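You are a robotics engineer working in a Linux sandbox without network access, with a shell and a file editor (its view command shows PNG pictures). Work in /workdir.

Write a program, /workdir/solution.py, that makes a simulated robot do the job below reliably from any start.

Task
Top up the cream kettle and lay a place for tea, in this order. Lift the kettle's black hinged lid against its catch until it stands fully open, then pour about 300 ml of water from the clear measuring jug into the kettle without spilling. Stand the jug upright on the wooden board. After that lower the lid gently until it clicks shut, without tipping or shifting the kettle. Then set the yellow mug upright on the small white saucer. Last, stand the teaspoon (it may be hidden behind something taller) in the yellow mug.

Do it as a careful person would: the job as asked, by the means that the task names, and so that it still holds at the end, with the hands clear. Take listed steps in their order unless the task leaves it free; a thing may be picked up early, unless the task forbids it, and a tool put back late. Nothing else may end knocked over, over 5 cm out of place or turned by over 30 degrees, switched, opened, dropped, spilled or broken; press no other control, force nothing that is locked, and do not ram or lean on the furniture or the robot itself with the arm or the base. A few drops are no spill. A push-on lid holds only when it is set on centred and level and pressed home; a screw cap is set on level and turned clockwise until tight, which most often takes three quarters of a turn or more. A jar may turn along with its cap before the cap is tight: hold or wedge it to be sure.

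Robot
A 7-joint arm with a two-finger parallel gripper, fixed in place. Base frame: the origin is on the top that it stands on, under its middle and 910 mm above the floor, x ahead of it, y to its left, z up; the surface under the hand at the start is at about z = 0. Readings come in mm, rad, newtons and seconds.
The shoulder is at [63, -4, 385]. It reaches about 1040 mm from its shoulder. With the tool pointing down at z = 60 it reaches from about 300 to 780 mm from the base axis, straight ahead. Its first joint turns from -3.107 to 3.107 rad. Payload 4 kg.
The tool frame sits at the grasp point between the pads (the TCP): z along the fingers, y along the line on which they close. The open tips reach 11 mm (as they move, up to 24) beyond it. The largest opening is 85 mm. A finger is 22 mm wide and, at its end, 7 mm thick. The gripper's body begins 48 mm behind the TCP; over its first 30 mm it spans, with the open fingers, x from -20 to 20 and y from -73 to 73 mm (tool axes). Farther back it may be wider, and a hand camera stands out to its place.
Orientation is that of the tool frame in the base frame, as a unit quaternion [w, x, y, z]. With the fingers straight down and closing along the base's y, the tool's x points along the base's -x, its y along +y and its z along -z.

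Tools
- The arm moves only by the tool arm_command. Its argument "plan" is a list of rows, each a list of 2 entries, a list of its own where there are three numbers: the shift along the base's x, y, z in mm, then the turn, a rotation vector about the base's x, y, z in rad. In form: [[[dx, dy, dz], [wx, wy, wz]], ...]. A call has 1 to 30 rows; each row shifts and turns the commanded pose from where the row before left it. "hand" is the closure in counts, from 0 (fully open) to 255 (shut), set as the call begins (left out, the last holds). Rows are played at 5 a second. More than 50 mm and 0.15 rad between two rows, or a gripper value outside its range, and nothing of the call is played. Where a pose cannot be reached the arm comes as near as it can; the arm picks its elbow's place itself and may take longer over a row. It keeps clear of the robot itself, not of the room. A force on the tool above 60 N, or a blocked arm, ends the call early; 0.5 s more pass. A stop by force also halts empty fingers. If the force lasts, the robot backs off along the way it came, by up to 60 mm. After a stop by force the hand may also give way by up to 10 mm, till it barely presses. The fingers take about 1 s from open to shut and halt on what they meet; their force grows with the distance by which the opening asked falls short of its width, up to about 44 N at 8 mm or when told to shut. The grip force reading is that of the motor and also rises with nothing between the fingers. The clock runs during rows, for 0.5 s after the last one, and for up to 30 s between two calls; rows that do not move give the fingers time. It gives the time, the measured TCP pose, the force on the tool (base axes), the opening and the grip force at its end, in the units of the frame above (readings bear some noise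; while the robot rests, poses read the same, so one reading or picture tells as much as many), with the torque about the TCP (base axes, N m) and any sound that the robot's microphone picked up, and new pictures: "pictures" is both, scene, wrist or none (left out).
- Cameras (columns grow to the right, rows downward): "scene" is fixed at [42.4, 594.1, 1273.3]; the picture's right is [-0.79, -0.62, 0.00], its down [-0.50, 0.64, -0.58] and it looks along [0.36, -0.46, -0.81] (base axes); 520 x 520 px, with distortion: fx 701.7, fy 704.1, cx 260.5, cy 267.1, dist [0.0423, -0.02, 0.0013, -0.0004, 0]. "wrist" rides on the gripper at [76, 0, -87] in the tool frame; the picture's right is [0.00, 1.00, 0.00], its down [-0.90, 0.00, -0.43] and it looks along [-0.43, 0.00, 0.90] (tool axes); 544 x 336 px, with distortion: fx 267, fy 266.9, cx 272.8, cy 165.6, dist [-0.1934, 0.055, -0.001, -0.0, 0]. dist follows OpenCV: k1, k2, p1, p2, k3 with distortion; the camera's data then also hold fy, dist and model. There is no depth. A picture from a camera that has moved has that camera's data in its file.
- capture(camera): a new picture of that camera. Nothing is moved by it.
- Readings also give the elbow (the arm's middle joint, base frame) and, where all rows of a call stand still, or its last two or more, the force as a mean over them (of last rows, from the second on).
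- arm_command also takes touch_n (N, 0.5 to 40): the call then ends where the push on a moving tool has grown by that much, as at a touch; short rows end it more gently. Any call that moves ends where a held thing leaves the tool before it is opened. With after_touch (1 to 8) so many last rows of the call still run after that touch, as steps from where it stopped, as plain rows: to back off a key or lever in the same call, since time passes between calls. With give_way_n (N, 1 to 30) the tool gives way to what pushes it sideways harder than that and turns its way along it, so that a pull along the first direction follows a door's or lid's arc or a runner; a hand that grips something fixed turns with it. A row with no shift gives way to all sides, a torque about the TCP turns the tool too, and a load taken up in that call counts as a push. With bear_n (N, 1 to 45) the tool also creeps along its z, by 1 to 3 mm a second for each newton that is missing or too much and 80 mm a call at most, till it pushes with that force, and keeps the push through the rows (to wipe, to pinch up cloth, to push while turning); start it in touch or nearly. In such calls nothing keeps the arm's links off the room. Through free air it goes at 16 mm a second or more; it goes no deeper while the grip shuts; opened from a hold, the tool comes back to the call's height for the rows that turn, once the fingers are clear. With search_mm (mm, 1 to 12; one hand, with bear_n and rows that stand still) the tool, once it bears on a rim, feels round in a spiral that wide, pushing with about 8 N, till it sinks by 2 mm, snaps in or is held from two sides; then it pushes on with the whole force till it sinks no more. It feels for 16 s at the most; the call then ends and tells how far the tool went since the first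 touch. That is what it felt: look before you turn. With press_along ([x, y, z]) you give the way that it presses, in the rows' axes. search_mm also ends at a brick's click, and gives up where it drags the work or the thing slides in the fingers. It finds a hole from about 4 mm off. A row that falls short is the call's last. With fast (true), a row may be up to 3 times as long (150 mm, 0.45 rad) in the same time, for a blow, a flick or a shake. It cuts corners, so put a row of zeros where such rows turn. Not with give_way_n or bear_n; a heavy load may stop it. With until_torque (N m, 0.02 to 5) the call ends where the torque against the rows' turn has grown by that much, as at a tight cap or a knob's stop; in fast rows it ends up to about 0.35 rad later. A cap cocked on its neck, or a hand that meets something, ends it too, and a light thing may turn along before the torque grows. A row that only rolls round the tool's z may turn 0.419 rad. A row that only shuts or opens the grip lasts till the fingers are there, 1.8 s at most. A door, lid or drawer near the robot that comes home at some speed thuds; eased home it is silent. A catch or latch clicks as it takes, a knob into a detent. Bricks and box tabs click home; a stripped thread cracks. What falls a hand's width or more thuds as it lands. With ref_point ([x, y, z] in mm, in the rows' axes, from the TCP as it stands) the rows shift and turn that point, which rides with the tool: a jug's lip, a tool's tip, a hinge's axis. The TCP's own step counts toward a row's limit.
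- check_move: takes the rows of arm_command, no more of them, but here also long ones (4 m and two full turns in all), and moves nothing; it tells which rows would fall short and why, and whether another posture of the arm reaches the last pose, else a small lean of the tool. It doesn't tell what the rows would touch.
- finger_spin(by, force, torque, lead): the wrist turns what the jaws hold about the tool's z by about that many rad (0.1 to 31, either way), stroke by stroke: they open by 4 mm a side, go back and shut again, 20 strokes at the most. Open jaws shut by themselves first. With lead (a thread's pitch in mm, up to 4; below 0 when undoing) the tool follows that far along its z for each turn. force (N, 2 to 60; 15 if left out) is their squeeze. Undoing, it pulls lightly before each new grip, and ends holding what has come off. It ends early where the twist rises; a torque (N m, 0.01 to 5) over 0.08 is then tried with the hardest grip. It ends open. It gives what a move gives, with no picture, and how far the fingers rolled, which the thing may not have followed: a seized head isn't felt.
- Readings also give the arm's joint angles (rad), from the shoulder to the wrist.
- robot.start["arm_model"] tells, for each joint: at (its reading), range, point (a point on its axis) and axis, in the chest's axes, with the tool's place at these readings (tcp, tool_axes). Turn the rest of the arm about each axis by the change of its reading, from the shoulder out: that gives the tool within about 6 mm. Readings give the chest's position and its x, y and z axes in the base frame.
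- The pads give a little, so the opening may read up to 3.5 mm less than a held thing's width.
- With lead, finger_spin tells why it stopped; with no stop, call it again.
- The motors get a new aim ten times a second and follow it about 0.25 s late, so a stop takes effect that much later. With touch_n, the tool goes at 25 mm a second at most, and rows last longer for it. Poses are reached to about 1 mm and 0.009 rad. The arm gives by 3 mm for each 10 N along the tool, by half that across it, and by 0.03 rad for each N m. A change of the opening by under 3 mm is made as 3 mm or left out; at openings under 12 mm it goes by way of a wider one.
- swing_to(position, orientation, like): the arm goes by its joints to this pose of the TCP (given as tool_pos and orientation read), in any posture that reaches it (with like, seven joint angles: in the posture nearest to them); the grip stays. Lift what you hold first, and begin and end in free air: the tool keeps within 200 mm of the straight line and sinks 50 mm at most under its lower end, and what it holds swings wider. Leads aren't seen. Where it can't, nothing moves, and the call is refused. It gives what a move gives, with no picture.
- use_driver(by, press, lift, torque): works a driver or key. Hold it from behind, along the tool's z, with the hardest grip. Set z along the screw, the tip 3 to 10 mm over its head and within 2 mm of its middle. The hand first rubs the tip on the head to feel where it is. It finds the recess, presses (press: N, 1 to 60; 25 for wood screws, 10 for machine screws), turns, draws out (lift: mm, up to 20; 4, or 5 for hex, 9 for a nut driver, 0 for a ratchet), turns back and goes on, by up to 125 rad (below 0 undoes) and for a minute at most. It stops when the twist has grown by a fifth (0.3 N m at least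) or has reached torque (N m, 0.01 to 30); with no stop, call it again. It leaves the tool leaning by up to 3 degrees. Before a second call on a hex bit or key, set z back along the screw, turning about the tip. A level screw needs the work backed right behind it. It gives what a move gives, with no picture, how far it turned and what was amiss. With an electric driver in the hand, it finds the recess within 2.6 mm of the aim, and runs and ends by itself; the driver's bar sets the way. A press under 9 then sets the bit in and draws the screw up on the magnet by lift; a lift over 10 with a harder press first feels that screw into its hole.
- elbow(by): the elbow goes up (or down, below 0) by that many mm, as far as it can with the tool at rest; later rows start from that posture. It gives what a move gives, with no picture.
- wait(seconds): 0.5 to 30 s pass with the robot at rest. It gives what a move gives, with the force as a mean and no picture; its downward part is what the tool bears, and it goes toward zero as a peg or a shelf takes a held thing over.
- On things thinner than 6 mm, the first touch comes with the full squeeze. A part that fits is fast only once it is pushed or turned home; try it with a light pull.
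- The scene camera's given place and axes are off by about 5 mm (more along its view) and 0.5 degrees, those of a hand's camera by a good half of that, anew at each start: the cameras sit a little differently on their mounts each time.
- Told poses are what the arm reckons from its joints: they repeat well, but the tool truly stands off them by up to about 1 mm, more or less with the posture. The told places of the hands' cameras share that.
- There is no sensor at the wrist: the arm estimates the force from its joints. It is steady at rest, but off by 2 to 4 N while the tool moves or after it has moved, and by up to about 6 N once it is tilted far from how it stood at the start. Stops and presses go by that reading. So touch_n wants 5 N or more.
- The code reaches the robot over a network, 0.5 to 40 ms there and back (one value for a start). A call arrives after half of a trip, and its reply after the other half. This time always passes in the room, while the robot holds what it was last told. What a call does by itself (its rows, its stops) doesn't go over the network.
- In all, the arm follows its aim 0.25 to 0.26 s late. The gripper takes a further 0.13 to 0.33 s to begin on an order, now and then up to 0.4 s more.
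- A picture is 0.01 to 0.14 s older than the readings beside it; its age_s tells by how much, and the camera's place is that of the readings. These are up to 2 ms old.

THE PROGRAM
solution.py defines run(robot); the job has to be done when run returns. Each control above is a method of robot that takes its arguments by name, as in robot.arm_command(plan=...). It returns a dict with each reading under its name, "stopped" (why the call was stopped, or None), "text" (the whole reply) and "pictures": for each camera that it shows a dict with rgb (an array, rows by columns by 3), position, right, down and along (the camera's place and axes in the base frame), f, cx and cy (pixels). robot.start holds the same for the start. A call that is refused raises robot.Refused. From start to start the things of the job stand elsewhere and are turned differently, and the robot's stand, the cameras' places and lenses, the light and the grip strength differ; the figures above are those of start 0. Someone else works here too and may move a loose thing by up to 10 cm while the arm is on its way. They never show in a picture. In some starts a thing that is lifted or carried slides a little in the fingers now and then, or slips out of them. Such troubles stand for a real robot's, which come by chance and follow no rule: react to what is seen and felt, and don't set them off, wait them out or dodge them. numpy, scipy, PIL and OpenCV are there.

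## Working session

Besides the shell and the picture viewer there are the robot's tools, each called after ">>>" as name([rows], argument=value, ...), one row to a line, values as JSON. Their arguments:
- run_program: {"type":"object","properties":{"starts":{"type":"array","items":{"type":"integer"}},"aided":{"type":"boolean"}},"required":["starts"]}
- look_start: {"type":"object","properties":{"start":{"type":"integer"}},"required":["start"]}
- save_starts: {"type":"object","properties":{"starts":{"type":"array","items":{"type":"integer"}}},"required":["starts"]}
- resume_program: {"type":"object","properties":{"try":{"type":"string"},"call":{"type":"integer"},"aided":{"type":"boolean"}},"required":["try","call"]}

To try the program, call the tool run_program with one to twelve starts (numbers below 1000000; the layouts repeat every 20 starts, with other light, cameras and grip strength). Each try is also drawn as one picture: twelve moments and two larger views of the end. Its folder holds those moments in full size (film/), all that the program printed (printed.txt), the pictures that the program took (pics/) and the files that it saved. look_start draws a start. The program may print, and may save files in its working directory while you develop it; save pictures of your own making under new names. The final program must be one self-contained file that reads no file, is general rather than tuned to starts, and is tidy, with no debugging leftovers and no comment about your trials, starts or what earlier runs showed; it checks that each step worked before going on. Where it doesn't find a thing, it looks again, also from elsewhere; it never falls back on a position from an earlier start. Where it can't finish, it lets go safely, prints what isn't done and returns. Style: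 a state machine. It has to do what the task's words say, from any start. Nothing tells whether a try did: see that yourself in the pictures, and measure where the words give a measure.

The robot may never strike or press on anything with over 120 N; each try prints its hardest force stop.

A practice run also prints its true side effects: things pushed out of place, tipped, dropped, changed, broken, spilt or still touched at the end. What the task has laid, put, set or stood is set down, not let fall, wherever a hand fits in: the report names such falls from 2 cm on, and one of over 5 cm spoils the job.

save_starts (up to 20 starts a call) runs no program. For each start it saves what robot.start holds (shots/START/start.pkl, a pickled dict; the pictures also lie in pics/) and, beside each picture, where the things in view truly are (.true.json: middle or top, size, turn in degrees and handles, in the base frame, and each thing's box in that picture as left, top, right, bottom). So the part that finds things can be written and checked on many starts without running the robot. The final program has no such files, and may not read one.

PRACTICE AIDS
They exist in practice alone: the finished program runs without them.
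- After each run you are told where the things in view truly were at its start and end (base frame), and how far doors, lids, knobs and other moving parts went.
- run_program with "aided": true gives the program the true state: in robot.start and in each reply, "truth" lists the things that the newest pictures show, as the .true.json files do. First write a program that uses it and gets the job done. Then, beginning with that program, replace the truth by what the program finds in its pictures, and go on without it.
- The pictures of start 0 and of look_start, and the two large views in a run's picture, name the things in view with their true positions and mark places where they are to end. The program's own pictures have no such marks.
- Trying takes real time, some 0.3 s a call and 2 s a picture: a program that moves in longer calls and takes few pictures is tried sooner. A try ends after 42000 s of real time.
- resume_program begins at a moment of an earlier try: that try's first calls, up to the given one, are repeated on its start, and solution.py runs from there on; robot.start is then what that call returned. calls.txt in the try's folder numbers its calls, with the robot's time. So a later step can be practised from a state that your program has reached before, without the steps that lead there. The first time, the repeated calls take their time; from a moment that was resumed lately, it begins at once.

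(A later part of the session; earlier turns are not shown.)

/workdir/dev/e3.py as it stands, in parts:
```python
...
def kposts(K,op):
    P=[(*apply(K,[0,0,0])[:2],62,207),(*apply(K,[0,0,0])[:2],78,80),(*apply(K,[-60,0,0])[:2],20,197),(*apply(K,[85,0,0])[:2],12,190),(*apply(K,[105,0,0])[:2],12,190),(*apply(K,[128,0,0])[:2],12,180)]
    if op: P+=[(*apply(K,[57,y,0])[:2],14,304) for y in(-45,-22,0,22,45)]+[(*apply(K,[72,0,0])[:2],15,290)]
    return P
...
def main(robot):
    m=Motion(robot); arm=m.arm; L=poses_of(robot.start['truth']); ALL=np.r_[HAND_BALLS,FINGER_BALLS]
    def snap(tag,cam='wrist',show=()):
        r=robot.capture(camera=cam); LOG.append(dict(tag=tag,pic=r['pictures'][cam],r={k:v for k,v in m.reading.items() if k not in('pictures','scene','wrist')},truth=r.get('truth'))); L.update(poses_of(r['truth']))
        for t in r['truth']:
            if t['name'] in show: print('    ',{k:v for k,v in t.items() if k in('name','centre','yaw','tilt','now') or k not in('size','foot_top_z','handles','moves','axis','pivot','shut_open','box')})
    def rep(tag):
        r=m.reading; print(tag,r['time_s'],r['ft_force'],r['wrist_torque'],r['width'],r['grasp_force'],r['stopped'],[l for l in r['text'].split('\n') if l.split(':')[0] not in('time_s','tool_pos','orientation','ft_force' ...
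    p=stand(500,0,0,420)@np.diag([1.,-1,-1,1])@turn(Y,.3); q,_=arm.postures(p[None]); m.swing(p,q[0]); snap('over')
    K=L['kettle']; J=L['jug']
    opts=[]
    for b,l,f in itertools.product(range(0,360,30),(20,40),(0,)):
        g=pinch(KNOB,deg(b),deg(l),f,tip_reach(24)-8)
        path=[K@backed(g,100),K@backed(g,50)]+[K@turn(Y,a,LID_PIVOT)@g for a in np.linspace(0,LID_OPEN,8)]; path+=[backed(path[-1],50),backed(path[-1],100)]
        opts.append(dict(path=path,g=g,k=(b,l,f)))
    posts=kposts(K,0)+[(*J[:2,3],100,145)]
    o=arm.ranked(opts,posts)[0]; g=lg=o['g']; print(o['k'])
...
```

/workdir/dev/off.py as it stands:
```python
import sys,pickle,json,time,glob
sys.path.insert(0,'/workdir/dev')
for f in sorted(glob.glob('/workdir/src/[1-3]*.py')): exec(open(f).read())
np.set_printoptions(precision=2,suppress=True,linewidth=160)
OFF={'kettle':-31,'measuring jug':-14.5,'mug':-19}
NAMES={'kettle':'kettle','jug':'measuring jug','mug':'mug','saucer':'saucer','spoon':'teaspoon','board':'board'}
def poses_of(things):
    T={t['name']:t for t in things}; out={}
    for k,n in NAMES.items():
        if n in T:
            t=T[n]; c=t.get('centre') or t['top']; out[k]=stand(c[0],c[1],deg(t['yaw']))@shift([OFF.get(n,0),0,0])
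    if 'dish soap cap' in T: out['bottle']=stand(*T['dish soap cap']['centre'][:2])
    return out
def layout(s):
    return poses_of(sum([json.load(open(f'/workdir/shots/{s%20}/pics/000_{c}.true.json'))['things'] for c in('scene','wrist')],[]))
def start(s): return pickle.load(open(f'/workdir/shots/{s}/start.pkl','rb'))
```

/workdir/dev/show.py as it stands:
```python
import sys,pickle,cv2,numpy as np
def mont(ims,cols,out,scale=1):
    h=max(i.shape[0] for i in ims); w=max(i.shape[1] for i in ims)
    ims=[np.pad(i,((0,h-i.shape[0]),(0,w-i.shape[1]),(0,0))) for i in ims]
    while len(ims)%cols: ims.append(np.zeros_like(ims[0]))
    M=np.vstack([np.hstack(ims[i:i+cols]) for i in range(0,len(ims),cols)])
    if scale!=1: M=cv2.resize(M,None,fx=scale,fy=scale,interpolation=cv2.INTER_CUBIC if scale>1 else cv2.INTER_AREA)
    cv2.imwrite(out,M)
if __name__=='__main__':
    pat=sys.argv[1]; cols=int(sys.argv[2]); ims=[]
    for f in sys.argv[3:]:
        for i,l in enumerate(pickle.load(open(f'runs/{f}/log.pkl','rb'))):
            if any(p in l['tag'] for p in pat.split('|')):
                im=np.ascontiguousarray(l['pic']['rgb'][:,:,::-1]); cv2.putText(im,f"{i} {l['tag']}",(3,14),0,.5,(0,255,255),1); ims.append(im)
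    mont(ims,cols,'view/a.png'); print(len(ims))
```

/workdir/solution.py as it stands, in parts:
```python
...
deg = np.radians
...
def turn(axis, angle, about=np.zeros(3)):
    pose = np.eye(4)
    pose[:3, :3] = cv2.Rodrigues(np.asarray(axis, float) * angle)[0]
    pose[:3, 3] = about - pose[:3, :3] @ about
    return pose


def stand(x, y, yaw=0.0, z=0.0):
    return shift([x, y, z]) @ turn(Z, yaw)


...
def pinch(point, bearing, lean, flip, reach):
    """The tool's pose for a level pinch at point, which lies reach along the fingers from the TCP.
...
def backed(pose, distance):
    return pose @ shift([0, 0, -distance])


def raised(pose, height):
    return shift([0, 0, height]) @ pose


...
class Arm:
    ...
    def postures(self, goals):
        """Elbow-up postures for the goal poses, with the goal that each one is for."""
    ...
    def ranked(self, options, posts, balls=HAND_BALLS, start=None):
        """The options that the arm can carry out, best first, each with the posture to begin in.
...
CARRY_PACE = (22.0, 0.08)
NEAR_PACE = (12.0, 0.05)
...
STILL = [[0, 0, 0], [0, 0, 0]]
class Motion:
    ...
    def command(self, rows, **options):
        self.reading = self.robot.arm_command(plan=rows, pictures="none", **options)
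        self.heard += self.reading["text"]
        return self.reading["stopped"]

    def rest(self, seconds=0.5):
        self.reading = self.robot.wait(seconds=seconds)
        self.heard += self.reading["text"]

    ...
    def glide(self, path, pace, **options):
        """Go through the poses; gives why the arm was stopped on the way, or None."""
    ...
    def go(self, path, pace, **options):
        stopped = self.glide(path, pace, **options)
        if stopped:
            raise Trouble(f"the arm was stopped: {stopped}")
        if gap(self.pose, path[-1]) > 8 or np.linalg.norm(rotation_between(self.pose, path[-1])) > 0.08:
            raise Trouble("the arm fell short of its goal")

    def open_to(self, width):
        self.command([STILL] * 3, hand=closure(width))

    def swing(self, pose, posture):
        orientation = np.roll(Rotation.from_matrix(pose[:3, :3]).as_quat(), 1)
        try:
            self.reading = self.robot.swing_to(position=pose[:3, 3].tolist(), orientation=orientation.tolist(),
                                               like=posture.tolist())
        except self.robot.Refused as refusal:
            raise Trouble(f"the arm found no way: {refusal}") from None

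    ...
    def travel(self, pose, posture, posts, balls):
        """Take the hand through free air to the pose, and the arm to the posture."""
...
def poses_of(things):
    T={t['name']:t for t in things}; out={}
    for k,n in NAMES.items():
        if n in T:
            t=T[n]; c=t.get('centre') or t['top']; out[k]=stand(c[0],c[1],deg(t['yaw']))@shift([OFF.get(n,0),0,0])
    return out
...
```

>>> run_program(starts=[0,4], aided=true)

```text
start 0: the program ran to its end; ended at 108 s after 64 calls; force stops 0; side effects: spilled 383 ml or g; something was spilt; picture: runs/005_start0/film.png
truly, at the start (base frame, mm): kettle lid middle [609.0, -27.0, 199.0], turned to -0.0 degrees (shut 0.0, open 82.0); measuring jug middle [374.0, 135.0, 73.0], turned 56.0 degrees; kettle middle [610.0, 1.0, 98.0], turned 90.0 degrees; board top [380.0, -130.0, 14.0], turned 0.0 degrees; mug middle [602.0, -219.0, 48.0], turned 145.0 degrees; saucer top [827.0, -240.0, 6.0], turned -84.0 degrees; teaspoon middle [579.0, 261.0, 7.0], turned -135.0 degrees; dish soap cap middle [193.0, -274.0, 183.0], turned -110.0 degrees
truly, at the end (base frame, mm): kettle lid middle [609.0, 24.0, 256.0], turned to 81.9 degrees (shut 0.0, open 82.0); measuring jug middle [377.0, 142.0, 73.0], turned 54.0 degrees; kettle middle [610.0, 2.0, 98.0], turned 90.0 degrees; board top [380.0, -130.0, 14.0], turned 0.0 degrees; mug middle [602.0, -219.0, 48.0], turned 145.0 degrees; saucer top [827.0, -240.0, 6.0], turned -84.0 degrees; teaspoon middle [579.0, 261.0, 7.0], turned -135.0 degrees; kettle switch middle [707.0, 26.0, 22.0], turned to 0.0 degrees (shut 0.0, open 14.0); wooden board middle [380.0, -130.0, 7.0], turned 0.0 degrees
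truly, parts that move: kettle lid turns from 0 (shut) to 82 (open) degrees: -0 at the start, -0 to 82 on the way, 81.9 at the end; kettle switch turns from 0 (shut) to 14 (open) degrees: -0 at the start, -0 to -0 on the way, 0 at the end
.2 0.0 None []
grip 18.6 [0.1, -1.8, 2.6] [0.21, 0.41, -0.2] 23.2 43.9 None []
4 20.0 [-0.7, -0.3, -2.8] [0.17, -0.48, -0.42] 23.2 44.3 None []
     {'name': 'kettle lid', 'centre': [610.0, -26.0, 203.0], 'now': 3.9}
10 21.4 [-1.4, -1.2, -2.2] [-0.11, -0.29, 0.03] 23.2 43.6 None []
     {'name': 'kettle lid', 'centre': [610.0, -26.0, 209.0], 'now': 10.1}
40 25.2 [-3.0, 0.4, -5.4] [0.02, -0.56, -0.05] 23.2 43.5 None []
     {'name': 'kettle lid', 'centre': [609.0, -14.0, 236.0], 'now': 39.6}
75 29.0 [-1.3, -0.2, -9.9] [0.03, -0.15, 0.0] 23.2 43.7 None []
     {'name': 'kettle lid', 'centre': [610.0, 16.0, 255.0], 'now': 74.4}
82 30.4 [-1.8, 0.9, -9.8] [0.06, -0.39, -0.04] 23.2 43.9 None []
     {'name': 'kettle lid', 'centre': [610.0, 23.0, 257.0], 'now': 81.8}
     {'name': 'kettle lid', 'centre': [609.0, 24.0, 256.0], 'now': 82.0}
     {'name': 'kettle', 'centre': [610.0, 2.0, 98.0], 'yaw': 90.0, 'tilt': 0}
[(20, 1, 170), (20, 1, 180), (20, 1, 190), (20, 1, 200), (20, 1, 210), (20, 1, 160), (20, 1, 220), (20, 1, 230), (20, 1, 240)]
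     {'name': 'measuring jug', 'centre': [374.0, 135.0, 73.0], 'yaw': 56.0, 'tilt': 0}
at 45.0 [-1.1, 0.9, 0.0] [-0.05, -0.13, 0.0] 49.2 0.0 None []
grip 47.2 [-0.5, 0.9, -0.2] [0.15, -0.16, 0.05] 22.0 43.3 None []
lift 50.9 [-1.8, -0.1, -7.5] [0.02, -0.28, -0.04] 22.0 44.1 None []
     {'name': 'measuring jug', 'centre': [400.0, 175.0, 126.0], 'yaw': 55.0, 'tilt': 53}
[-0.61 -0.33  0.2 ] [-0.56  0.14  0.48]
55 66.0 [-0.6, 0.6, -3.1] [0.01, 0.02, -0.13] 22.0 43.4 None []
     {'name': 'measuring jug', 'centre': [579.0, -226.0, 265.0], 'yaw': 82.0, 'tilt': 108}
60 70.6 [-0.9, -0.1, -3.8] [-0.11, -0.08, 0.09] 22.0 43.7 None []
     {'name': 'measuring jug', 'centre': [579.0, -224.0, 281.0], 'yaw': 81.0, 'tilt': 113}
64 74.7 [-0.6, 0.4, -3.8] [-0.14, -0.02, -0.07] 22.0 43.4 None []
     {'name': 'measuring jug', 'centre': [581.0, -219.0, 293.0], 'yaw': 82.0, 'tilt': 117}
68 78.9 [0.0, 0.4, -3.2] [0.1, 0.22, 0.05] 22.0 43.3 None []
     {'name': 'measuring jug', 'centre': [581.0, -214.0, 304.0], 'yaw': 81.0, 'tilt': 121}
72 83.3 [-2.2, -0.2, -2.9] [-0.06, -0.15, 0.2] 22.0 43.8 None []
     {'name': 'measuring jug', 'centre': [582.0, -209.0, 316.0], 'yaw': 81.0, 'tilt': 125}
     {'name': 'measuring jug', 'centre': [401.0, 176.0, 126.0], 'yaw': 55.0, 'tilt': 53}
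down 102.8 [-1.3, 0.8, 4.1] [-0.16, 0.24, 0.11] 22.0 43.8 None []
[-0.81 -0.23 -7.4 ]
     {'name': 'measuring jug', 'centre': [377.0, 142.0, 73.0], 'yaw': 54.0, 'tilt': 0}

start 4: the program crashed; ended at 63 s after 35 calls; force stops 0; side effects: spilled 118 ml or g; saucer was pushed out of place; jug was dropped, not set down; something was spilt; picture: runs/005_start4/film.png
truly, at the start (base frame, mm): kettle lid middle [659.0, -27.0, 199.0], turned to -0.0 degrees (shut 0.0, open 82.0); measuring jug middle [445.0, 197.0, 73.0], turned 167.0 degrees; kettle middle [660.0, 1.0, 98.0], turned 90.0 degrees; board top [453.0, -122.0, 14.0], turned 103.0 degrees; mug middle [679.0, -228.0, 48.0], turned 77.0 degrees; saucer top [850.0, -230.0, 6.0], turned 0.0 degrees; teaspoon middle [676.0, 237.0, 7.0], turned 40.0 degrees; dish soap cap middle [243.0, -274.0, 183.0], turned -110.0 degrees; dish soap bottle middle [243.0, -274.0, 95.0], turned -110.0 degrees
truly, at the end (base frame, mm): kettle lid middle [662.0, 24.0, 256.0], turned to 81.9 degrees (shut 0.0, open 82.0); measuring jug middle [814.0, -116.0, 86.0], turned 89.0 degrees; kettle middle [663.0, 3.0, 98.0], turned 91.0 degrees; board top [453.0, -122.0, 14.0], turned 103.0 degrees; mug middle [679.0, -228.0, 48.0], turned 77.0 degrees; saucer top [855.0, -184.0, 73.0], turned 36.0 degrees; teaspoon middle [676.0, 237.0, 7.0], turned 40.0 degrees; saucer middle [853.0, -181.0, 73.0], turned 36.0 degrees; kettle base middle [914.0, -28.0, 12.0], turned -1.0 degrees; kettle switch middle [759.0, 29.0, 22.0], turned to 0.0 degrees (shut 0.0, open 14.0); cereal bowl middle [850.0, -410.0, 34.0], turned 0.0 degrees
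truly, parts that move: kettle lid turns from 0 (shut) to 82 (open) degrees: -0 at the start, -0 to 82 on the way, 81.9 at the end; kettle switch turns from 0 (shut) to 14 (open) degrees: -0 at the start, -0 to -0 on the way, 0 at the end
(150, 20, 0)
at 15.3 [0.2, -1.1, -2.3] [0.35, 0.01, -0.04] 49.2 0.2 None []
grip 17.3 [-1.2, 0.3, -1.7] [0.14, -0.13, -0.17] 23.6 40.3 None []
4 18.6 [-0.4, 0.4, -2.7] [0.37, 0.21, -0.06] 23.6 39.8 None []
     {'name': 'kettle lid', 'centre': [660.0, -27.0, 203.0], 'now': 4.1}
10 20.0 [-0.7, 1.6, -2.7] [0.29, -0.05, -0.17] 23.6 39.7 None []
     {'name': 'kettle lid', 'centre': [660.0, -26.0, 209.0], 'now': 10.4}
40 23.8 [-0.5, -0.1, -4.8] [0.21, -0.33, -0.06] 23.6 39.5 None []
     {'name': 'kettle lid', 'centre': [660.0, -15.0, 236.0], 'now': 39.9}
75 27.6 [-0.6, 0.9, -6.6] [0.4, -0.22, 0.04] 23.6 39.4 None []
     {'name': 'kettle lid', 'centre': [660.0, 17.0, 255.0], 'now': 75.4}
82 28.9 [-0.4, 1.3, -8.0] [0.58, -0.36, -0.21] 23.6 40.4 None []
     {'name': 'kettle lid', 'centre': [660.0, 24.0, 256.0], 'now': 82.0}
     {'name': 'kettle lid', 'centre': [660.0, 24.0, 256.0], 'now': 81.9}
     {'name': 'kettle', 'centre': [660.0, 2.0, 98.0], 'yaw': 90.0, 'tilt': 0}
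[(0, 0, 250)]
     {'name': 'measuring jug', 'centre': [445.0, 197.0, 73.0], 'yaw': 167.0, 'tilt': 0}
at 44.0 [0.7, -0.1, 0.5] [0.11, 0.2, -0.06] 49.2 0.0 None []
grip 46.0 [0.3, -0.6, 0.8] [0.13, 0.22, -0.1] 22.0 40.0 None []
lift 49.5 [0.7, 0.2, -7.7] [0.01, 0.15, -0.02] 22.0 39.8 None []
     {'name': 'measuring jug', 'centre': [390.0, 209.0, 123.0], 'yaw': 166.0, 'tilt': 58}
[-0.44 -0.28 -0.1 ] [-0.4   0.05 -0.57]
Traceback (most recent call last):
  File "solution.py", line 365, in run
    try: main(robot)
         ~~~~^^^^^^^
  File "solution.py", line 410, in main
    m.go(P[3:23],CARRY_PACE); rep('55'); snap('t55',show=('measuring jug',)); snap('t55','scene')
    ~~~~^^^^^^^^^^^^^^^^^^^^
  File "solution.py", line 305, in go
    raise Trouble(f"the arm was stopped: {stopped}")
<run_path>.Trouble: the arm was stopped: stopped in row 30: the held thing left the tool; the commanded pose is now the measured one
```

```bash
cd /workdir; for d in $(ls -d runs/* | tail -2); do echo $d; head -c 2200 $d/printed.txt; done
```

```text
runs/005_start0
(150, 20, 0)
at 16.6 [-0.8, 0.3, 0.5] [-0.1, -0.04, 0.05] 49.2 0.0 None []
grip 18.6 [0.1, -1.8, 2.6] [0.21, 0.41, -0.2] 23.2 43.9 None []
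4 20.0 [-0.7, -0.3, -2.8] [0.17, -0.48, -0.42] 23.2 44.3 None []
     {'name': 'kettle lid', 'centre': [610.0, -26.0, 203.0], 'now': 3.9}
10 21.4 [-1.4, -1.2, -2.2] [-0.11, -0.29, 0.03] 23.2 43.6 None []
     {'name': 'kettle lid', 'centre': [610.0, -26.0, 209.0], 'now': 10.1}
40 25.2 [-3.0, 0.4, -5.4] [0.02, -0.56, -0.05] 23.2 43.5 None []
     {'name': 'kettle lid', 'centre': [609.0, -14.0, 236.0], 'now': 39.6}
75 29.0 [-1.3, -0.2, -9.9] [0.03, -0.15, 0.0] 23.2 43.7 None []
     {'name': 'kettle lid', 'centre': [610.0, 16.0, 255.0], 'now': 74.4}
82 30.4 [-1.8, 0.9, -9.8] [0.06, -0.39, -0.04] 23.2 43.9 None []
     {'name': 'kettle lid', 'centre': [610.0, 23.0, 257.0], 'now': 81.8}
     {'name': 'kettle lid', 'centre': [609.0, 24.0, 256.0], 'now': 82.0}
     {'name': 'kettle', 'centre': [610.0, 2.0, 98.0], 'yaw': 90.0, 'tilt': 0}
[(20, 1, 170), (20, 1, 180), (20, 1, 190), (20, 1, 200), (20, 1, 210), (20, 1, 160), (20, 1, 220), (20, 1, 230), (20, 1, 240)]
     {'name': 'measuring jug', 'centre': [374.0, 135.0, 73.0], 'yaw': 56.0, 'tilt': 0}
at 45.0 [-1.1, 0.9, 0.0] [-0.05, -0.13, 0.0] 49.2 0.0 None []
grip 47.2 [-0.5, 0.9, -0.2] [0.15, -0.16, 0.05] 22.0 43.3 None []
lift 50.9 [-1.8, -0.1, -7.5] [0.02, -0.28, -0.04] 22.0 44.1 None []
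     {'name': 'measuring jug', 'centre': [400.0, 175.0, 126.0], 'yaw': 55.0, 'tilt': 53}
[-0.61 -0.33  0.2 ] [-0.56  0.14  0.48]
55 66.0 [-0.6, 0.6, -3.1] [0.01, 0.02, -0.13] 22.0 43.4 None []
     {'name': 'measuring jug', 'centre': [579.0, -226.0, 265.0], 'yaw': 82.0, 'tilt': 108}
60 70.6 [-0.9, -0.1, -3.8] [-0.11, -0.08, 0.09] 22.0 43.7 None []
     {'name': 'measuring jug', 'centre': [579.0, -224.0, 281.0], 'yaw': 81.0, 'tilt': 113}
64 74.7 [-0.6, 0.4, -3.8] [-0.14, -0.02, -0.07] 22.0 43.4 None []
     {'name': 'measuring jug', 'centre': [581.0, -219.0, 293.0], 'yaw': 82.0, 'tilt': 117}
68 78.9 [0.0, 0.4, -3.2] [0.1, 0.22, 0.05] 22.0 43.3 None []
     {'name': 'measuring jug', 'centre': [581.0, -214.0, 304.0], 'yaw': 81.0, 'tilt': 121}
72 83.3 [-2.2, -0.2, -2.9] [-0.06, -0.15, 0.2] 22.0 43.8 Nruns/005_start4
(150, 20, 0)
at 15.3 [0.2, -1.1, -2.3] [0.35, 0.01, -0.04] 49.2 0.2 None []
grip 17.3 [-1.2, 0.3, -1.7] [0.14, -0.13, -0.17] 23.6 40.3 None []
4 18.6 [-0.4, 0.4, -2.7] [0.37, 0.21, -0.06] 23.6 39.8 None []
     {'name': 'kettle lid', 'centre': [660.0, -27.0, 203.0], 'now': 4.1}
10 20.0 [-0.7, 1.6, -2.7] [0.29, -0.05, -0.17] 23.6 39.7 None []
     {'name': 'kettle lid', 'centre': [660.0, -26.0, 209.0], 'now': 10.4}
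40 23.8 [-0.5, -0.1, -4.8] [0.21, -0.33, -0.06] 23.6 39.5 None []
     {'name': 'kettle lid', 'centre': [660.0, -15.0, 236.0], 'now': 39.9}
75 27.6 [-0.6, 0.9, -6.6] [0.4, -0.22, 0.04] 23.6 39.4 None []
     {'name': 'kettle lid', 'centre': [660.0, 17.0, 255.0], 'now': 75.4}
82 28.9 [-0.4, 1.3, -8.0] [0.58, -0.36, -0.21] 23.6 40.4 None []
     {'name': 'kettle lid', 'centre': [660.0, 24.0, 256.0], 'now': 82.0}
     {'name': 'kettle lid', 'centre': [660.0, 24.0, 256.0], 'now': 81.9}
     {'name': 'kettle', 'centre': [660.0, 2.0, 98.0], 'yaw': 90.0, 'tilt': 0}
[(0, 0, 250)]
     {'name': 'measuring jug', 'centre': [445.0, 197.0, 73.0], 'yaw': 167.0, 'tilt': 0}
at 44.0 [0.7, -0.1, 0.5] [0.11, 0.2, -0.06] 49.2 0.0 None []
grip 46.0 [0.3, -0.6, 0.8] [0.13, 0.22, -0.1] 22.0 40.0 None []
lift 49.5 [0.7, 0.2, -7.7] [0.01, 0.15, -0.02] 22.0 39.8 None []
     {'name': 'measuring jug', 'centre': [390.0, 209.0, 123.0], 'yaw': 166.0, 'tilt': 58}
[-0.44 -0.28 -0.1 ] [-0.4   0.05 -0.57]
Traceback (most recent call last):
  File "solution.py", line 365, in run
    try: main(robot)
         ~~~~^^^^^^^
  File "solution.py", line 410, in main
    m.go(P[3:23],CARRY_PACE); rep('55'); snap('t55',show=('measuring jug',)); snap('t55','scene')
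    ~~~~^^^^^^^^^^^^^^^^^^^^
  File "solution.py", line 305, in go
    raise Trouble(f"the arm was stopped: {stopped}")
<run_path>.Trouble: the arm was stopped: stopped in row 30: the held thing left the tool; the commanded pose is now the measured one
```

```bash
cd /workdir; python3 dev/show.py "lid free|prejug|atjug|gripjug|lifted|lid open" 3 005_start0 005_start4; cp view/a.png view/b.png; python3 dev/show.py "t55|t68|kettle" 3 005_start0; tail -5 runs/005_start0/calls.txt; ls -la --time-style=full-iso runs/005_start0/pics | awk '{print $7,$9}' | grep png | head -30 | tr '\n' ' '
```

```text
12
5
60 102.8 s arm_command
61 105.0 s arm_command
62 107.4 s arm_command
63 107.4 s capture
64 107.5 s capture
00:00:00.000000000 000_scene.png 00:00:00.000000000 000_wrist.png 00:00:00.000000000 003_wrist.png 00:00:00.000000000 005_wrist.png 00:00:00.000000000 009_wrist.png 00:00:00.000000000 013_scene.png 00:00:00.000000000 015_scene.png 00:00:00.000000000 017_scene.png 00:00:00.000000000 019_scene.png 00:00:00.000000000 021_scene.png 00:00:00.000000000 022_wrist.png 00:00:00.000000000 027_wrist.png 00:00:00.000000000 030_wrist.png 00:00:00.000000000 033_wrist.png 00:00:00.000000000 036_wrist.png 00:00:00.000000000 039_wrist.png 00:00:00.000000000 045_wrist.png 00:00:00.000000000 046_scene.png 00:00:00.000000000 049_wrist.png 00:00:00.000000000 050_scene.png 00:00:00.000000000 053_wrist.png 00:00:00.000000000 054_scene.png 00:00:00.000000000 057_wrist.png 00:00:00.000000000 058_scene.png 00:00:00.000000000 061_wrist.png 00:00:00.000000000 062_scene.png 00:00:00.000000000 068_wrist.png 00:00:00.000000000 074_wrist.png 00:00:00.000000000 075_scene.png 
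```

View /workdir/view/b.png

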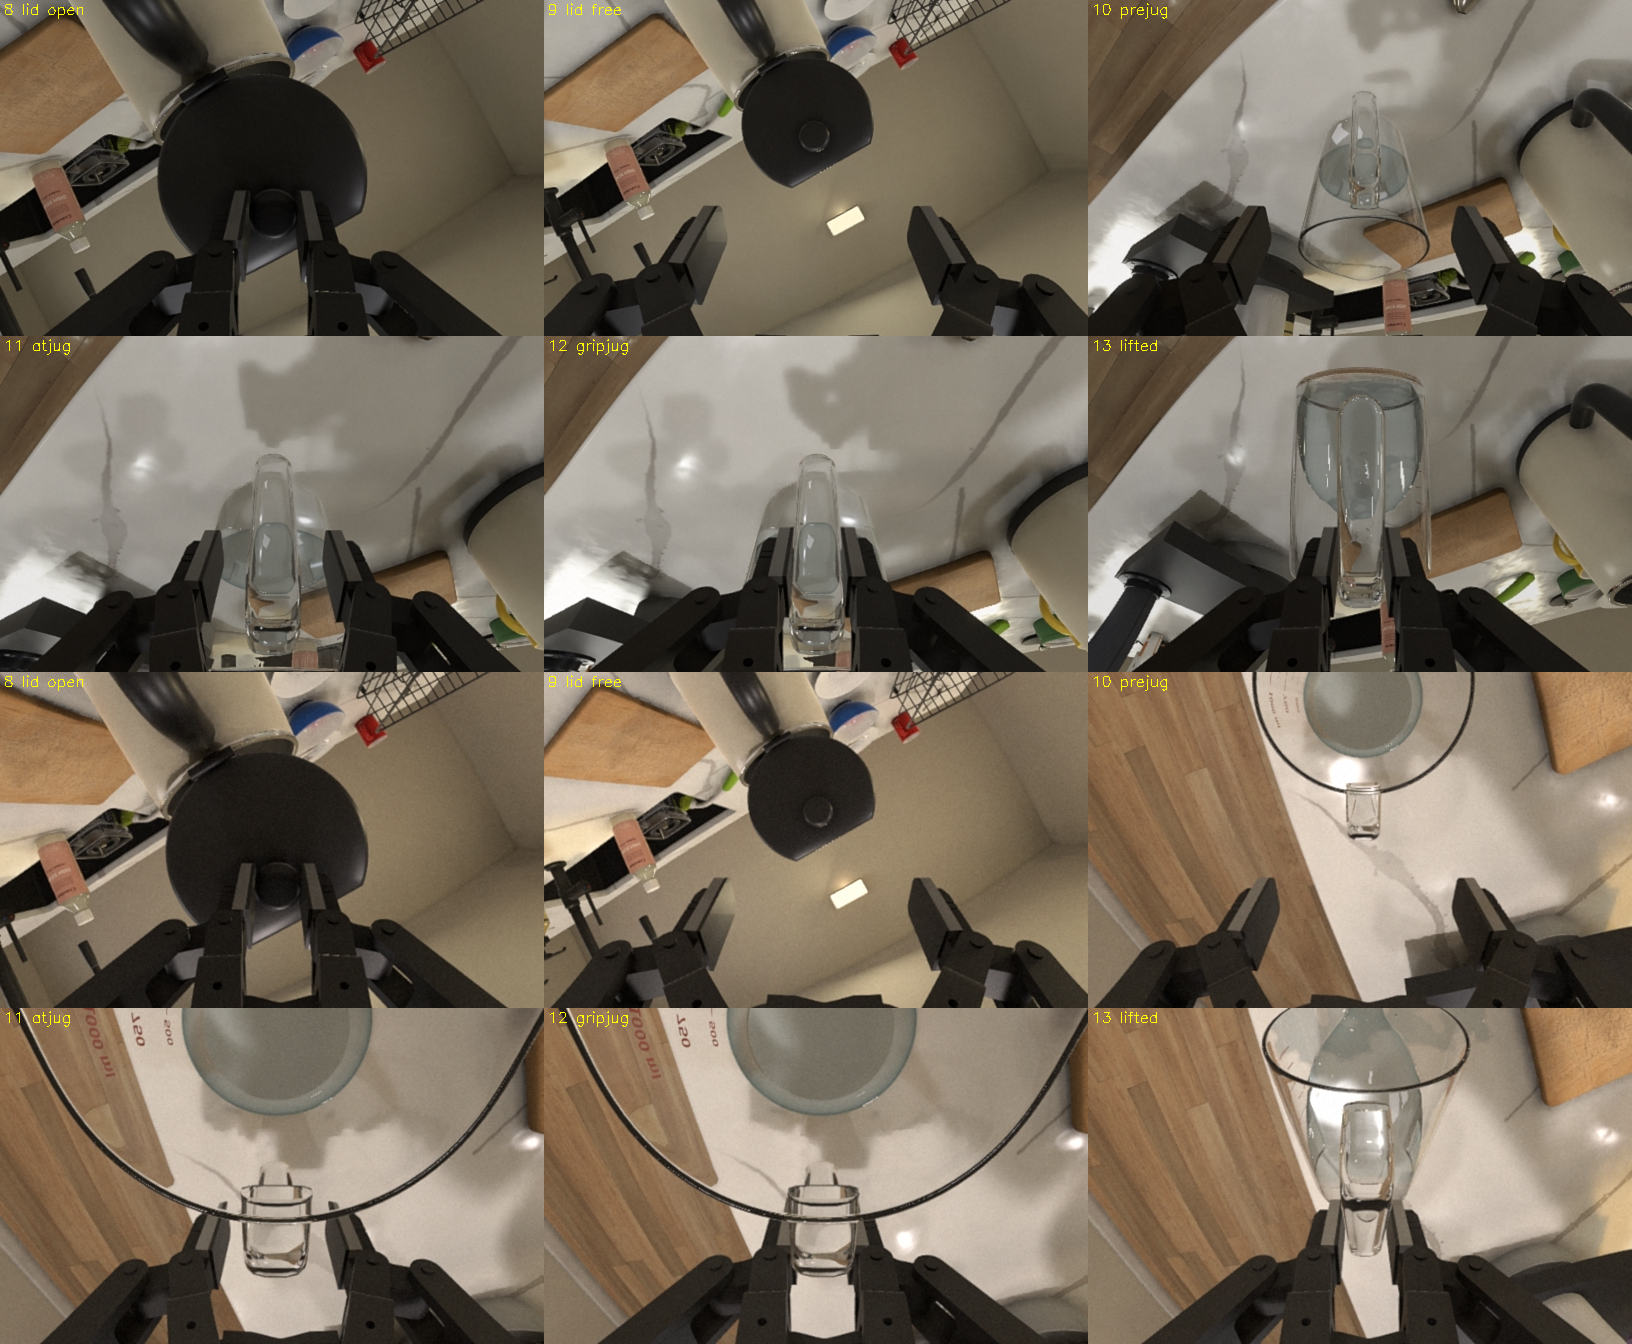

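View /workdir/view/a.png

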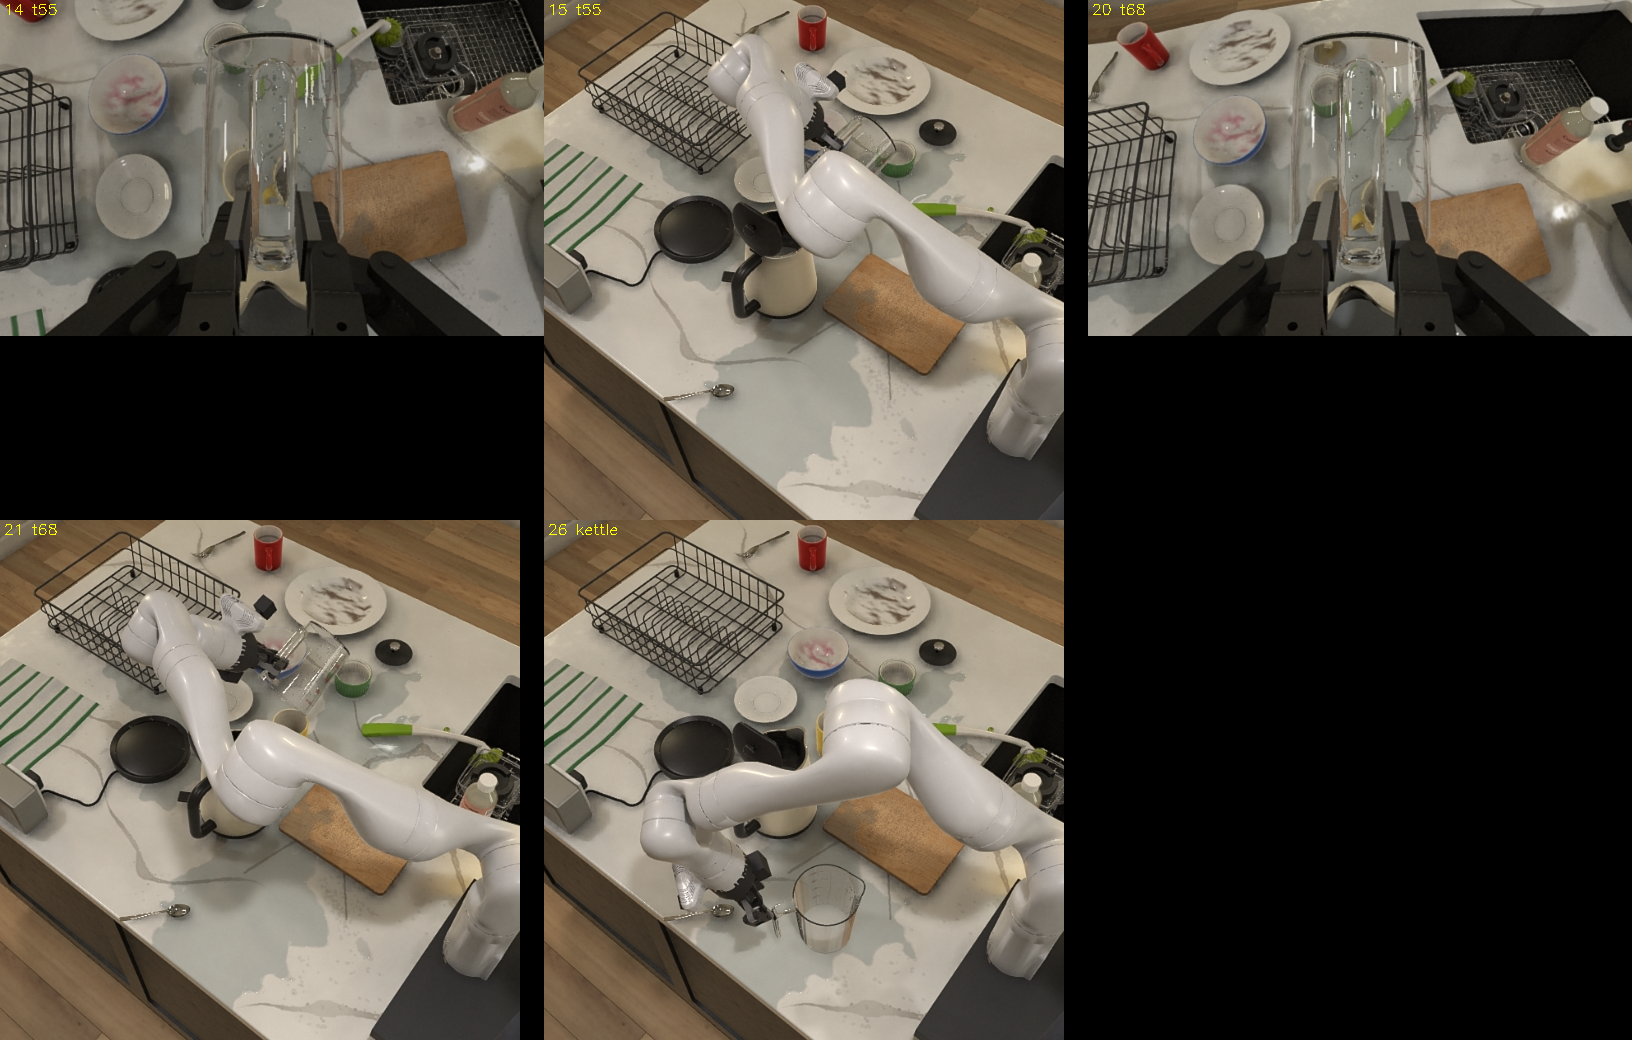

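```bash
cd /workdir
python3 - <<'E'
s=open('dev/e3.py').read()
head=s[:s.index("    p=stand(500,0,0,420)")]
open('dev/ehead.py','w').write(head)
E
cat > dev/e4.py <<'E'
    import time
    def tm(f,name):
        def g(*a,**k):
            t=time.time(); r=f(*a,**k); TT.setdefault(name,[]).append(time.time()-t); return r
        return g
    TT={}; m.command=tm(m.command,'cmd'); snap=tm(snap,'snap'); m.swing=tm(m.swing,'swing')
    p=stand(450,100,0,400)@np.diag([1.,-1,-1,1])@turn(Y,.3); q,_=arm.postures(p[None]); m.swing(p,q[0])
    K=L['kettle']
    def rim(a,z): return [58*np.cos(deg(a)),58*np.sin(deg(a)),z]
    tests=[('deep top',[95,0,90],[0],0,5,50),('back45 z80',[95,0,80],[0],45,5,50),('back70 z80',[95,0,80],[0],65,5,50),('corner45',[88,0,124],[0],45,5,50),
      ('side45',[95,0,80],[90,-90],45,5,30),('side65',[95,0,85],[90,-90],65,5,30),('rim25',rim(25,128),[115],0,6,30)]
    for name,pt,bs,l,reach,op in tests:
        J=L['jug']; posts=kposts(K,0)
        opts=[]
        for b,f in itertools.product(bs,(0,1)):
            g=pinch(pt,deg(b),deg(l),f,reach); opts.append(dict(path=[J@backed(g,90),J@g,raised(J@g,30)],g=g,cost=f*.5,k=(b,f)))
        rk=arm.ranked(opts,posts)
        if not rk: print(name,'unreachable'); continue
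        o=rk[0]; P=o['path']; t0=time.time(); s0=m.reading['time_s']
        m.open_to(op); m.travel(P[0],o['posture'],posts+[(*J[:2,3],100,145)],ALL); st=m.glide([P[1]],NEAR_PACE,touch_n=12)
        if st: print(name,st); m.go([P[0]],NEAR_PACE); continue
        m.open_to(0); m.go([P[2]],(6,.05)); m.rest(2); rep(name+str(o['k'])); snap(name,'scene',show=('measuring jug',))
        m.go([raised(P[1],.5)],(6,.05)); m.open_to(op); m.go([P[0]],NEAR_PACE); snap(name+' after')
        print('   real',round(time.time()-t0),'sim',round(m.reading['time_s']-s0))
    print({k:(len(v),round(sum(v))) for k,v in TT.items()})
E
cat src/[1-3]*.py dev/ehead.py dev/e4.py > solution.py
```

```text
(no output)
```

>>> run_program(starts=[7], aided=true)

```text
start 7: the program ran to its end; ended at 152 s after 73 calls; force stops 0; side effects: none; picture: runs/006_start7/film.png
truly, at the start (base frame, mm): kettle lid middle [609.0, 23.0, 199.0], turned to -0.0 degrees (shut 0.0, open 82.0); measuring jug middle [335.0, 167.0, 73.0], turned 58.0 degrees; kettle middle [610.0, 51.0, 98.0], turned 90.0 degrees; board top [380.0, -80.0, 14.0], turned 0.0 degrees; mug middle [630.0, -245.0, 48.0], turned 96.0 degrees; saucer top [800.0, -180.0, 6.0], turned 0.0 degrees; teaspoon middle [696.0, 253.0, 7.0], turned 124.0 degrees; dish soap cap middle [193.0, -224.0, 183.0], turned -110.0 degrees
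truly, at the end (base frame, mm): kettle lid middle [609.0, 23.0, 199.0], turned to -0.0 degrees (shut 0.0, open 82.0); measuring jug middle [332.0, 179.0, 73.0], turned 53.0 degrees; kettle middle [610.0, 51.0, 98.0], turned 90.0 degrees; board top [380.0, -80.0, 14.0], turned 0.0 degrees; mug middle [630.0, -245.0, 48.0], turned 96.0 degrees; saucer top [800.0, -180.0, 6.0], turned 0.0 degrees; teaspoon middle [696.0, 253.0, 7.0], turned 124.0 degrees; wooden board middle [380.0, -80.0, 7.0], turned 0.0 degrees; kettle switch middle [707.0, 75.0, 22.0], turned to -0.0 degrees (shut 0.0, open 14.0)
truly, parts that move: kettle lid turns from 0 (shut) to 82 (open) degrees: -0 at the start, -0 to -0 on the way, -0 at the end; kettle switch turns from 0 (shut) to 14 (open) degrees: -0 at the start, -0 to -0 on the way, -0 at the end
   posture off [ 0.9   0.54  0.37  2.   -0.3   0.65 -2.46] [ 0.64  0.52  0.01  1.99 -0.01  0.63 -2.76] 0.6849284068019711 None
deep top(0, 0) 25.6 [0.8, 0.2, -6.0] [0.4, -0.19, 0.03] 22.8 20.3 None []
     {'name': 'measuring jug', 'centre': [335.0, 169.0, 103.0], 'yaw': 58.0, 'tilt': 0}
   real 27 sim 24
   posture off [ 0.62  1.31 -0.53  0.82  0.55  1.91 -0.04] [ 0.79  1.24 -0.01  0.85  0.17  1.82  0.19] 1.0367418146201657 None
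back45 z80(0, 1) 52.1 [0.3, -0.6, -2.4] [0.39, 0.03, -0.38] 22.1 21.1 None []
     {'name': 'measuring jug', 'centre': [336.0, 169.0, 85.0], 'yaw': 58.0, 'tilt': 13}
   real 28 sim 27
back70 z80 unreachable
corner45(0, 1) 69.7 [0.1, 0.5, -4.3] [0.22, -0.08, -0.23] 21.6 20.5 None []
     {'name': 'measuring jug', 'centre': [344.0, 181.0, 86.0], 'yaw': 58.0, 'tilt': 15}
   real 24 sim 18
   posture off [-0.23  1.19 -0.75  1.37  0.1   1.29  2.2 ] [ 0.13  1.03 -0.04  1.39 -0.46  1.38  2.67] 1.0534138088134632 None
side45(-90, 0) 96.2 [0.6, 1.4, -6.9] [0.24, -0.06, -0.03] 10.3 20.7 None []
     {'name': 'measuring jug', 'centre': [329.0, 176.0, 96.0], 'yaw': 55.0, 'tilt': 4}
   real 28 sim 26
   posture off [1.79 1.17 0.38 1.79 0.64 1.04 0.44] [1.53 1.14 0.01 1.78 0.91 1.26 0.2 ] 0.5735745830043516 None
side65(90, 1) 123.3 [-2.2, -1.0, -8.3] [0.28, -0.75, 0.32] 9.9 20.9 None []
     {'name': 'measuring jug', 'centre': [331.0, 171.0, 98.0], 'yaw': 53.0, 'tilt': 4}
   real 27 sim 27
rim25(115, 0) 146.1 [0.4, -0.1, -5.4] [0.32, 0.01, 0.01] 5.3 19.2 None []
     {'name': 'measuring jug', 'centre': [332.0, 177.0, 98.0], 'yaw': 53.0, 'tilt': 6}
   real 25 sim 23
{'swing': (5, 13), 'cmd': (50, 124), 'snap': (12, 8)}
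```

```bash
cd /workdir; cat > dev/e4.py <<'E'
    p=stand(450,100,0,400)@np.diag([1.,-1,-1,1])@turn(Y,.3); q,_=arm.postures(p[None]); m.swing(p,q[0])
    K=L['kettle']
    def tilt():
        r=robot.capture(camera='wrist'); L.update(poses_of(r['truth'])); t=[t for t in r['truth'] if t['name']=='measuring jug']
        return (t[0]['tilt'],t[0]['centre'][2]) if t else None
    tests=[([95,0,z],[0],0,5,40) for z in(90,87,94,98,102)]+[([x,0,90],[0],0,5,40) for x in(90,100)]+[([95,0,90],[0],l,5,40) for l in(-10,-5,5,10,20)]+[([95,0,80],[-90],45,5,30),([95,0,75],[-90],35,5,30)]
    last=None
    for pt,bs,l,reach,op in tests:
        J=L['jug']; posts=kposts(K,0)
        opts=[]
        for b,f in itertools.product(bs,(0,)):
            g=pinch(pt,deg(b),deg(l),f,reach); opts.append(dict(path=[J@backed(g,80),J@g,raised(J@g,30)],g=g,cost=f*.5,k=(b,f)))
        rk=arm.ranked(opts,posts)
        if not rk: print(pt,l,'unreachable'); continue
        o=rk[0]; P=o['path']
        m.open_to(op)
        if last==bs: m.go([P[0]],CARRY_PACE)
        else: m.travel(P[0],o['posture'],posts+[(*J[:2,3],100,145)],ALL)
        last=bs
        st=m.glide([P[1]],NEAR_PACE,touch_n=12)
        if st: print(pt,l,st); m.go([P[0]],NEAR_PACE); continue
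        m.open_to(0); m.go([P[2]],(6,.05)); out=[m.width,tilt()]
        for h in(45,90,140):
            if out[-1][0]>7: break
            m.command([[[0,0,h],[0,0,0]],STILL,STILL,[[0,0,-h],[0,0,0]],STILL],fast=True); out.append(tilt())
        print(pt,bs,l,out,m.reading['grasp_force']); snap(f'{pt} {l}')
        m.go([raised(P[1],.5)],(6,.05)); m.open_to(op); m.go([P[0]],NEAR_PACE); tilt()
E
cat src/[1-3]*.py dev/ehead.py dev/e4.py > solution.py
```

```text
(no output)
```

>>> run_program(starts=[7], aided=true)

```text
start 7: the program ran to its end; ended at 261 s after 191 calls; force stops 0; side effects: spilled 4 ml or g; something was spilt; picture: runs/007_start7/film.png
truly, at the start (base frame, mm): kettle lid middle [609.0, 23.0, 199.0], turned to -0.0 degrees (shut 0.0, open 82.0); measuring jug middle [335.0, 167.0, 73.0], turned 58.0 degrees; kettle middle [610.0, 51.0, 98.0], turned 90.0 degrees; board top [380.0, -80.0, 14.0], turned 0.0 degrees; mug middle [630.0, -245.0, 48.0], turned 96.0 degrees; saucer top [800.0, -180.0, 6.0], turned 0.0 degrees; teaspoon middle [696.0, 253.0, 7.0], turned 124.0 degrees; dish soap cap middle [193.0, -224.0, 183.0], turned -110.0 degrees
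truly, at the end (base frame, mm): kettle lid middle [609.0, 23.0, 199.0], turned to -0.0 degrees (shut 0.0, open 82.0); measuring jug middle [328.0, 195.0, 73.0], turned 50.0 degrees; kettle middle [610.0, 51.0, 98.0], turned 90.0 degrees; board top [380.0, -80.0, 14.0], turned 0.0 degrees; mug middle [630.0, -245.0, 48.0], turned 96.0 degrees; teaspoon middle [696.0, 253.0, 7.0], turned 124.0 degrees; kettle switch middle [707.0, 75.0, 22.0], turned to -0.0 degrees (shut 0.0, open 14.0); wooden board middle [380.0, -80.0, 7.0], turned 0.0 degrees
truly, parts that move: kettle lid turns from 0 (shut) to 82 (open) degrees: -0 at the start, -0 to -0 on the way, -0 at the end; kettle switch turns from 0 (shut) to 14 (open) degrees: -0 at the start, -0 to -0 on the way, -0 at the end
   posture off [ 0.9   0.56  0.37  2.01 -0.34  0.63 -2.44] [ 0.64  0.55  0.01  2.   -0.01  0.6  -2.76] 1.0398794141758176 None
[95, 0, 90] [0] 0 [22.8, (1, 104.0), (1, 101.0), (10, 90.0)] 20.1
[95, 0, 87] [0] 0 [23.7, (0, 102.0), (0, 102.0), (13, 88.0)] 20.2
[95, 0, 94] [0] 0 [22.1, (13, 85.0)] 20.2
[95, 0, 98] [0] 0 [22.1, (13, 85.0)] 20.8
[95, 0, 102] [0] 0 [22.1, (13, 84.0)] 20.5
[90, 0, 90] [0] 0 [23.2, (0, 103.0), (1, 102.0), (5, 98.0), (6, 95.0)] 20.2
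[100, 0, 90] [0] 0 [22.3, (0, 102.0), (18, 88.0)] 20.5
[95, 0, 90] [0] -10 [24.4, (0, 104.0), (0, 104.0), (1, 103.0), (3, 100.0)] 20.7
[95, 0, 90] [0] -5 [23.7, (0, 103.0), (1, 102.0), (4, 98.0), (8, 93.0)] 20.3
[95, 0, 90] [0] 5 [22.3, (0, 103.0), (0, 104.0), (0, 103.0), (1, 103.0)] 20.8
[95, 0, 90] [0] 10 [22.1, (13, 85.0)] 20.5
[95, 0, 90] [0] 20 [22.1, (13, 85.0)] 20.7
   posture off [-0.23  1.26 -0.88  1.34  0.22  1.28  2.06] [ 0.16  1.06 -0.04  1.35 -0.5   1.37  2.62] 1.2026343749794406 None
[95, 0, 80] [-90] 45 [9.9, (4, 95.0), (4, 94.0), (5, 94.0), (5, 94.0)] 20.9
[95, 0, 75] 35 stopped in row 7: the force on the tool changed by as much as was asked; the commanded pose now lies on the row's line, as far along as the tool got
```

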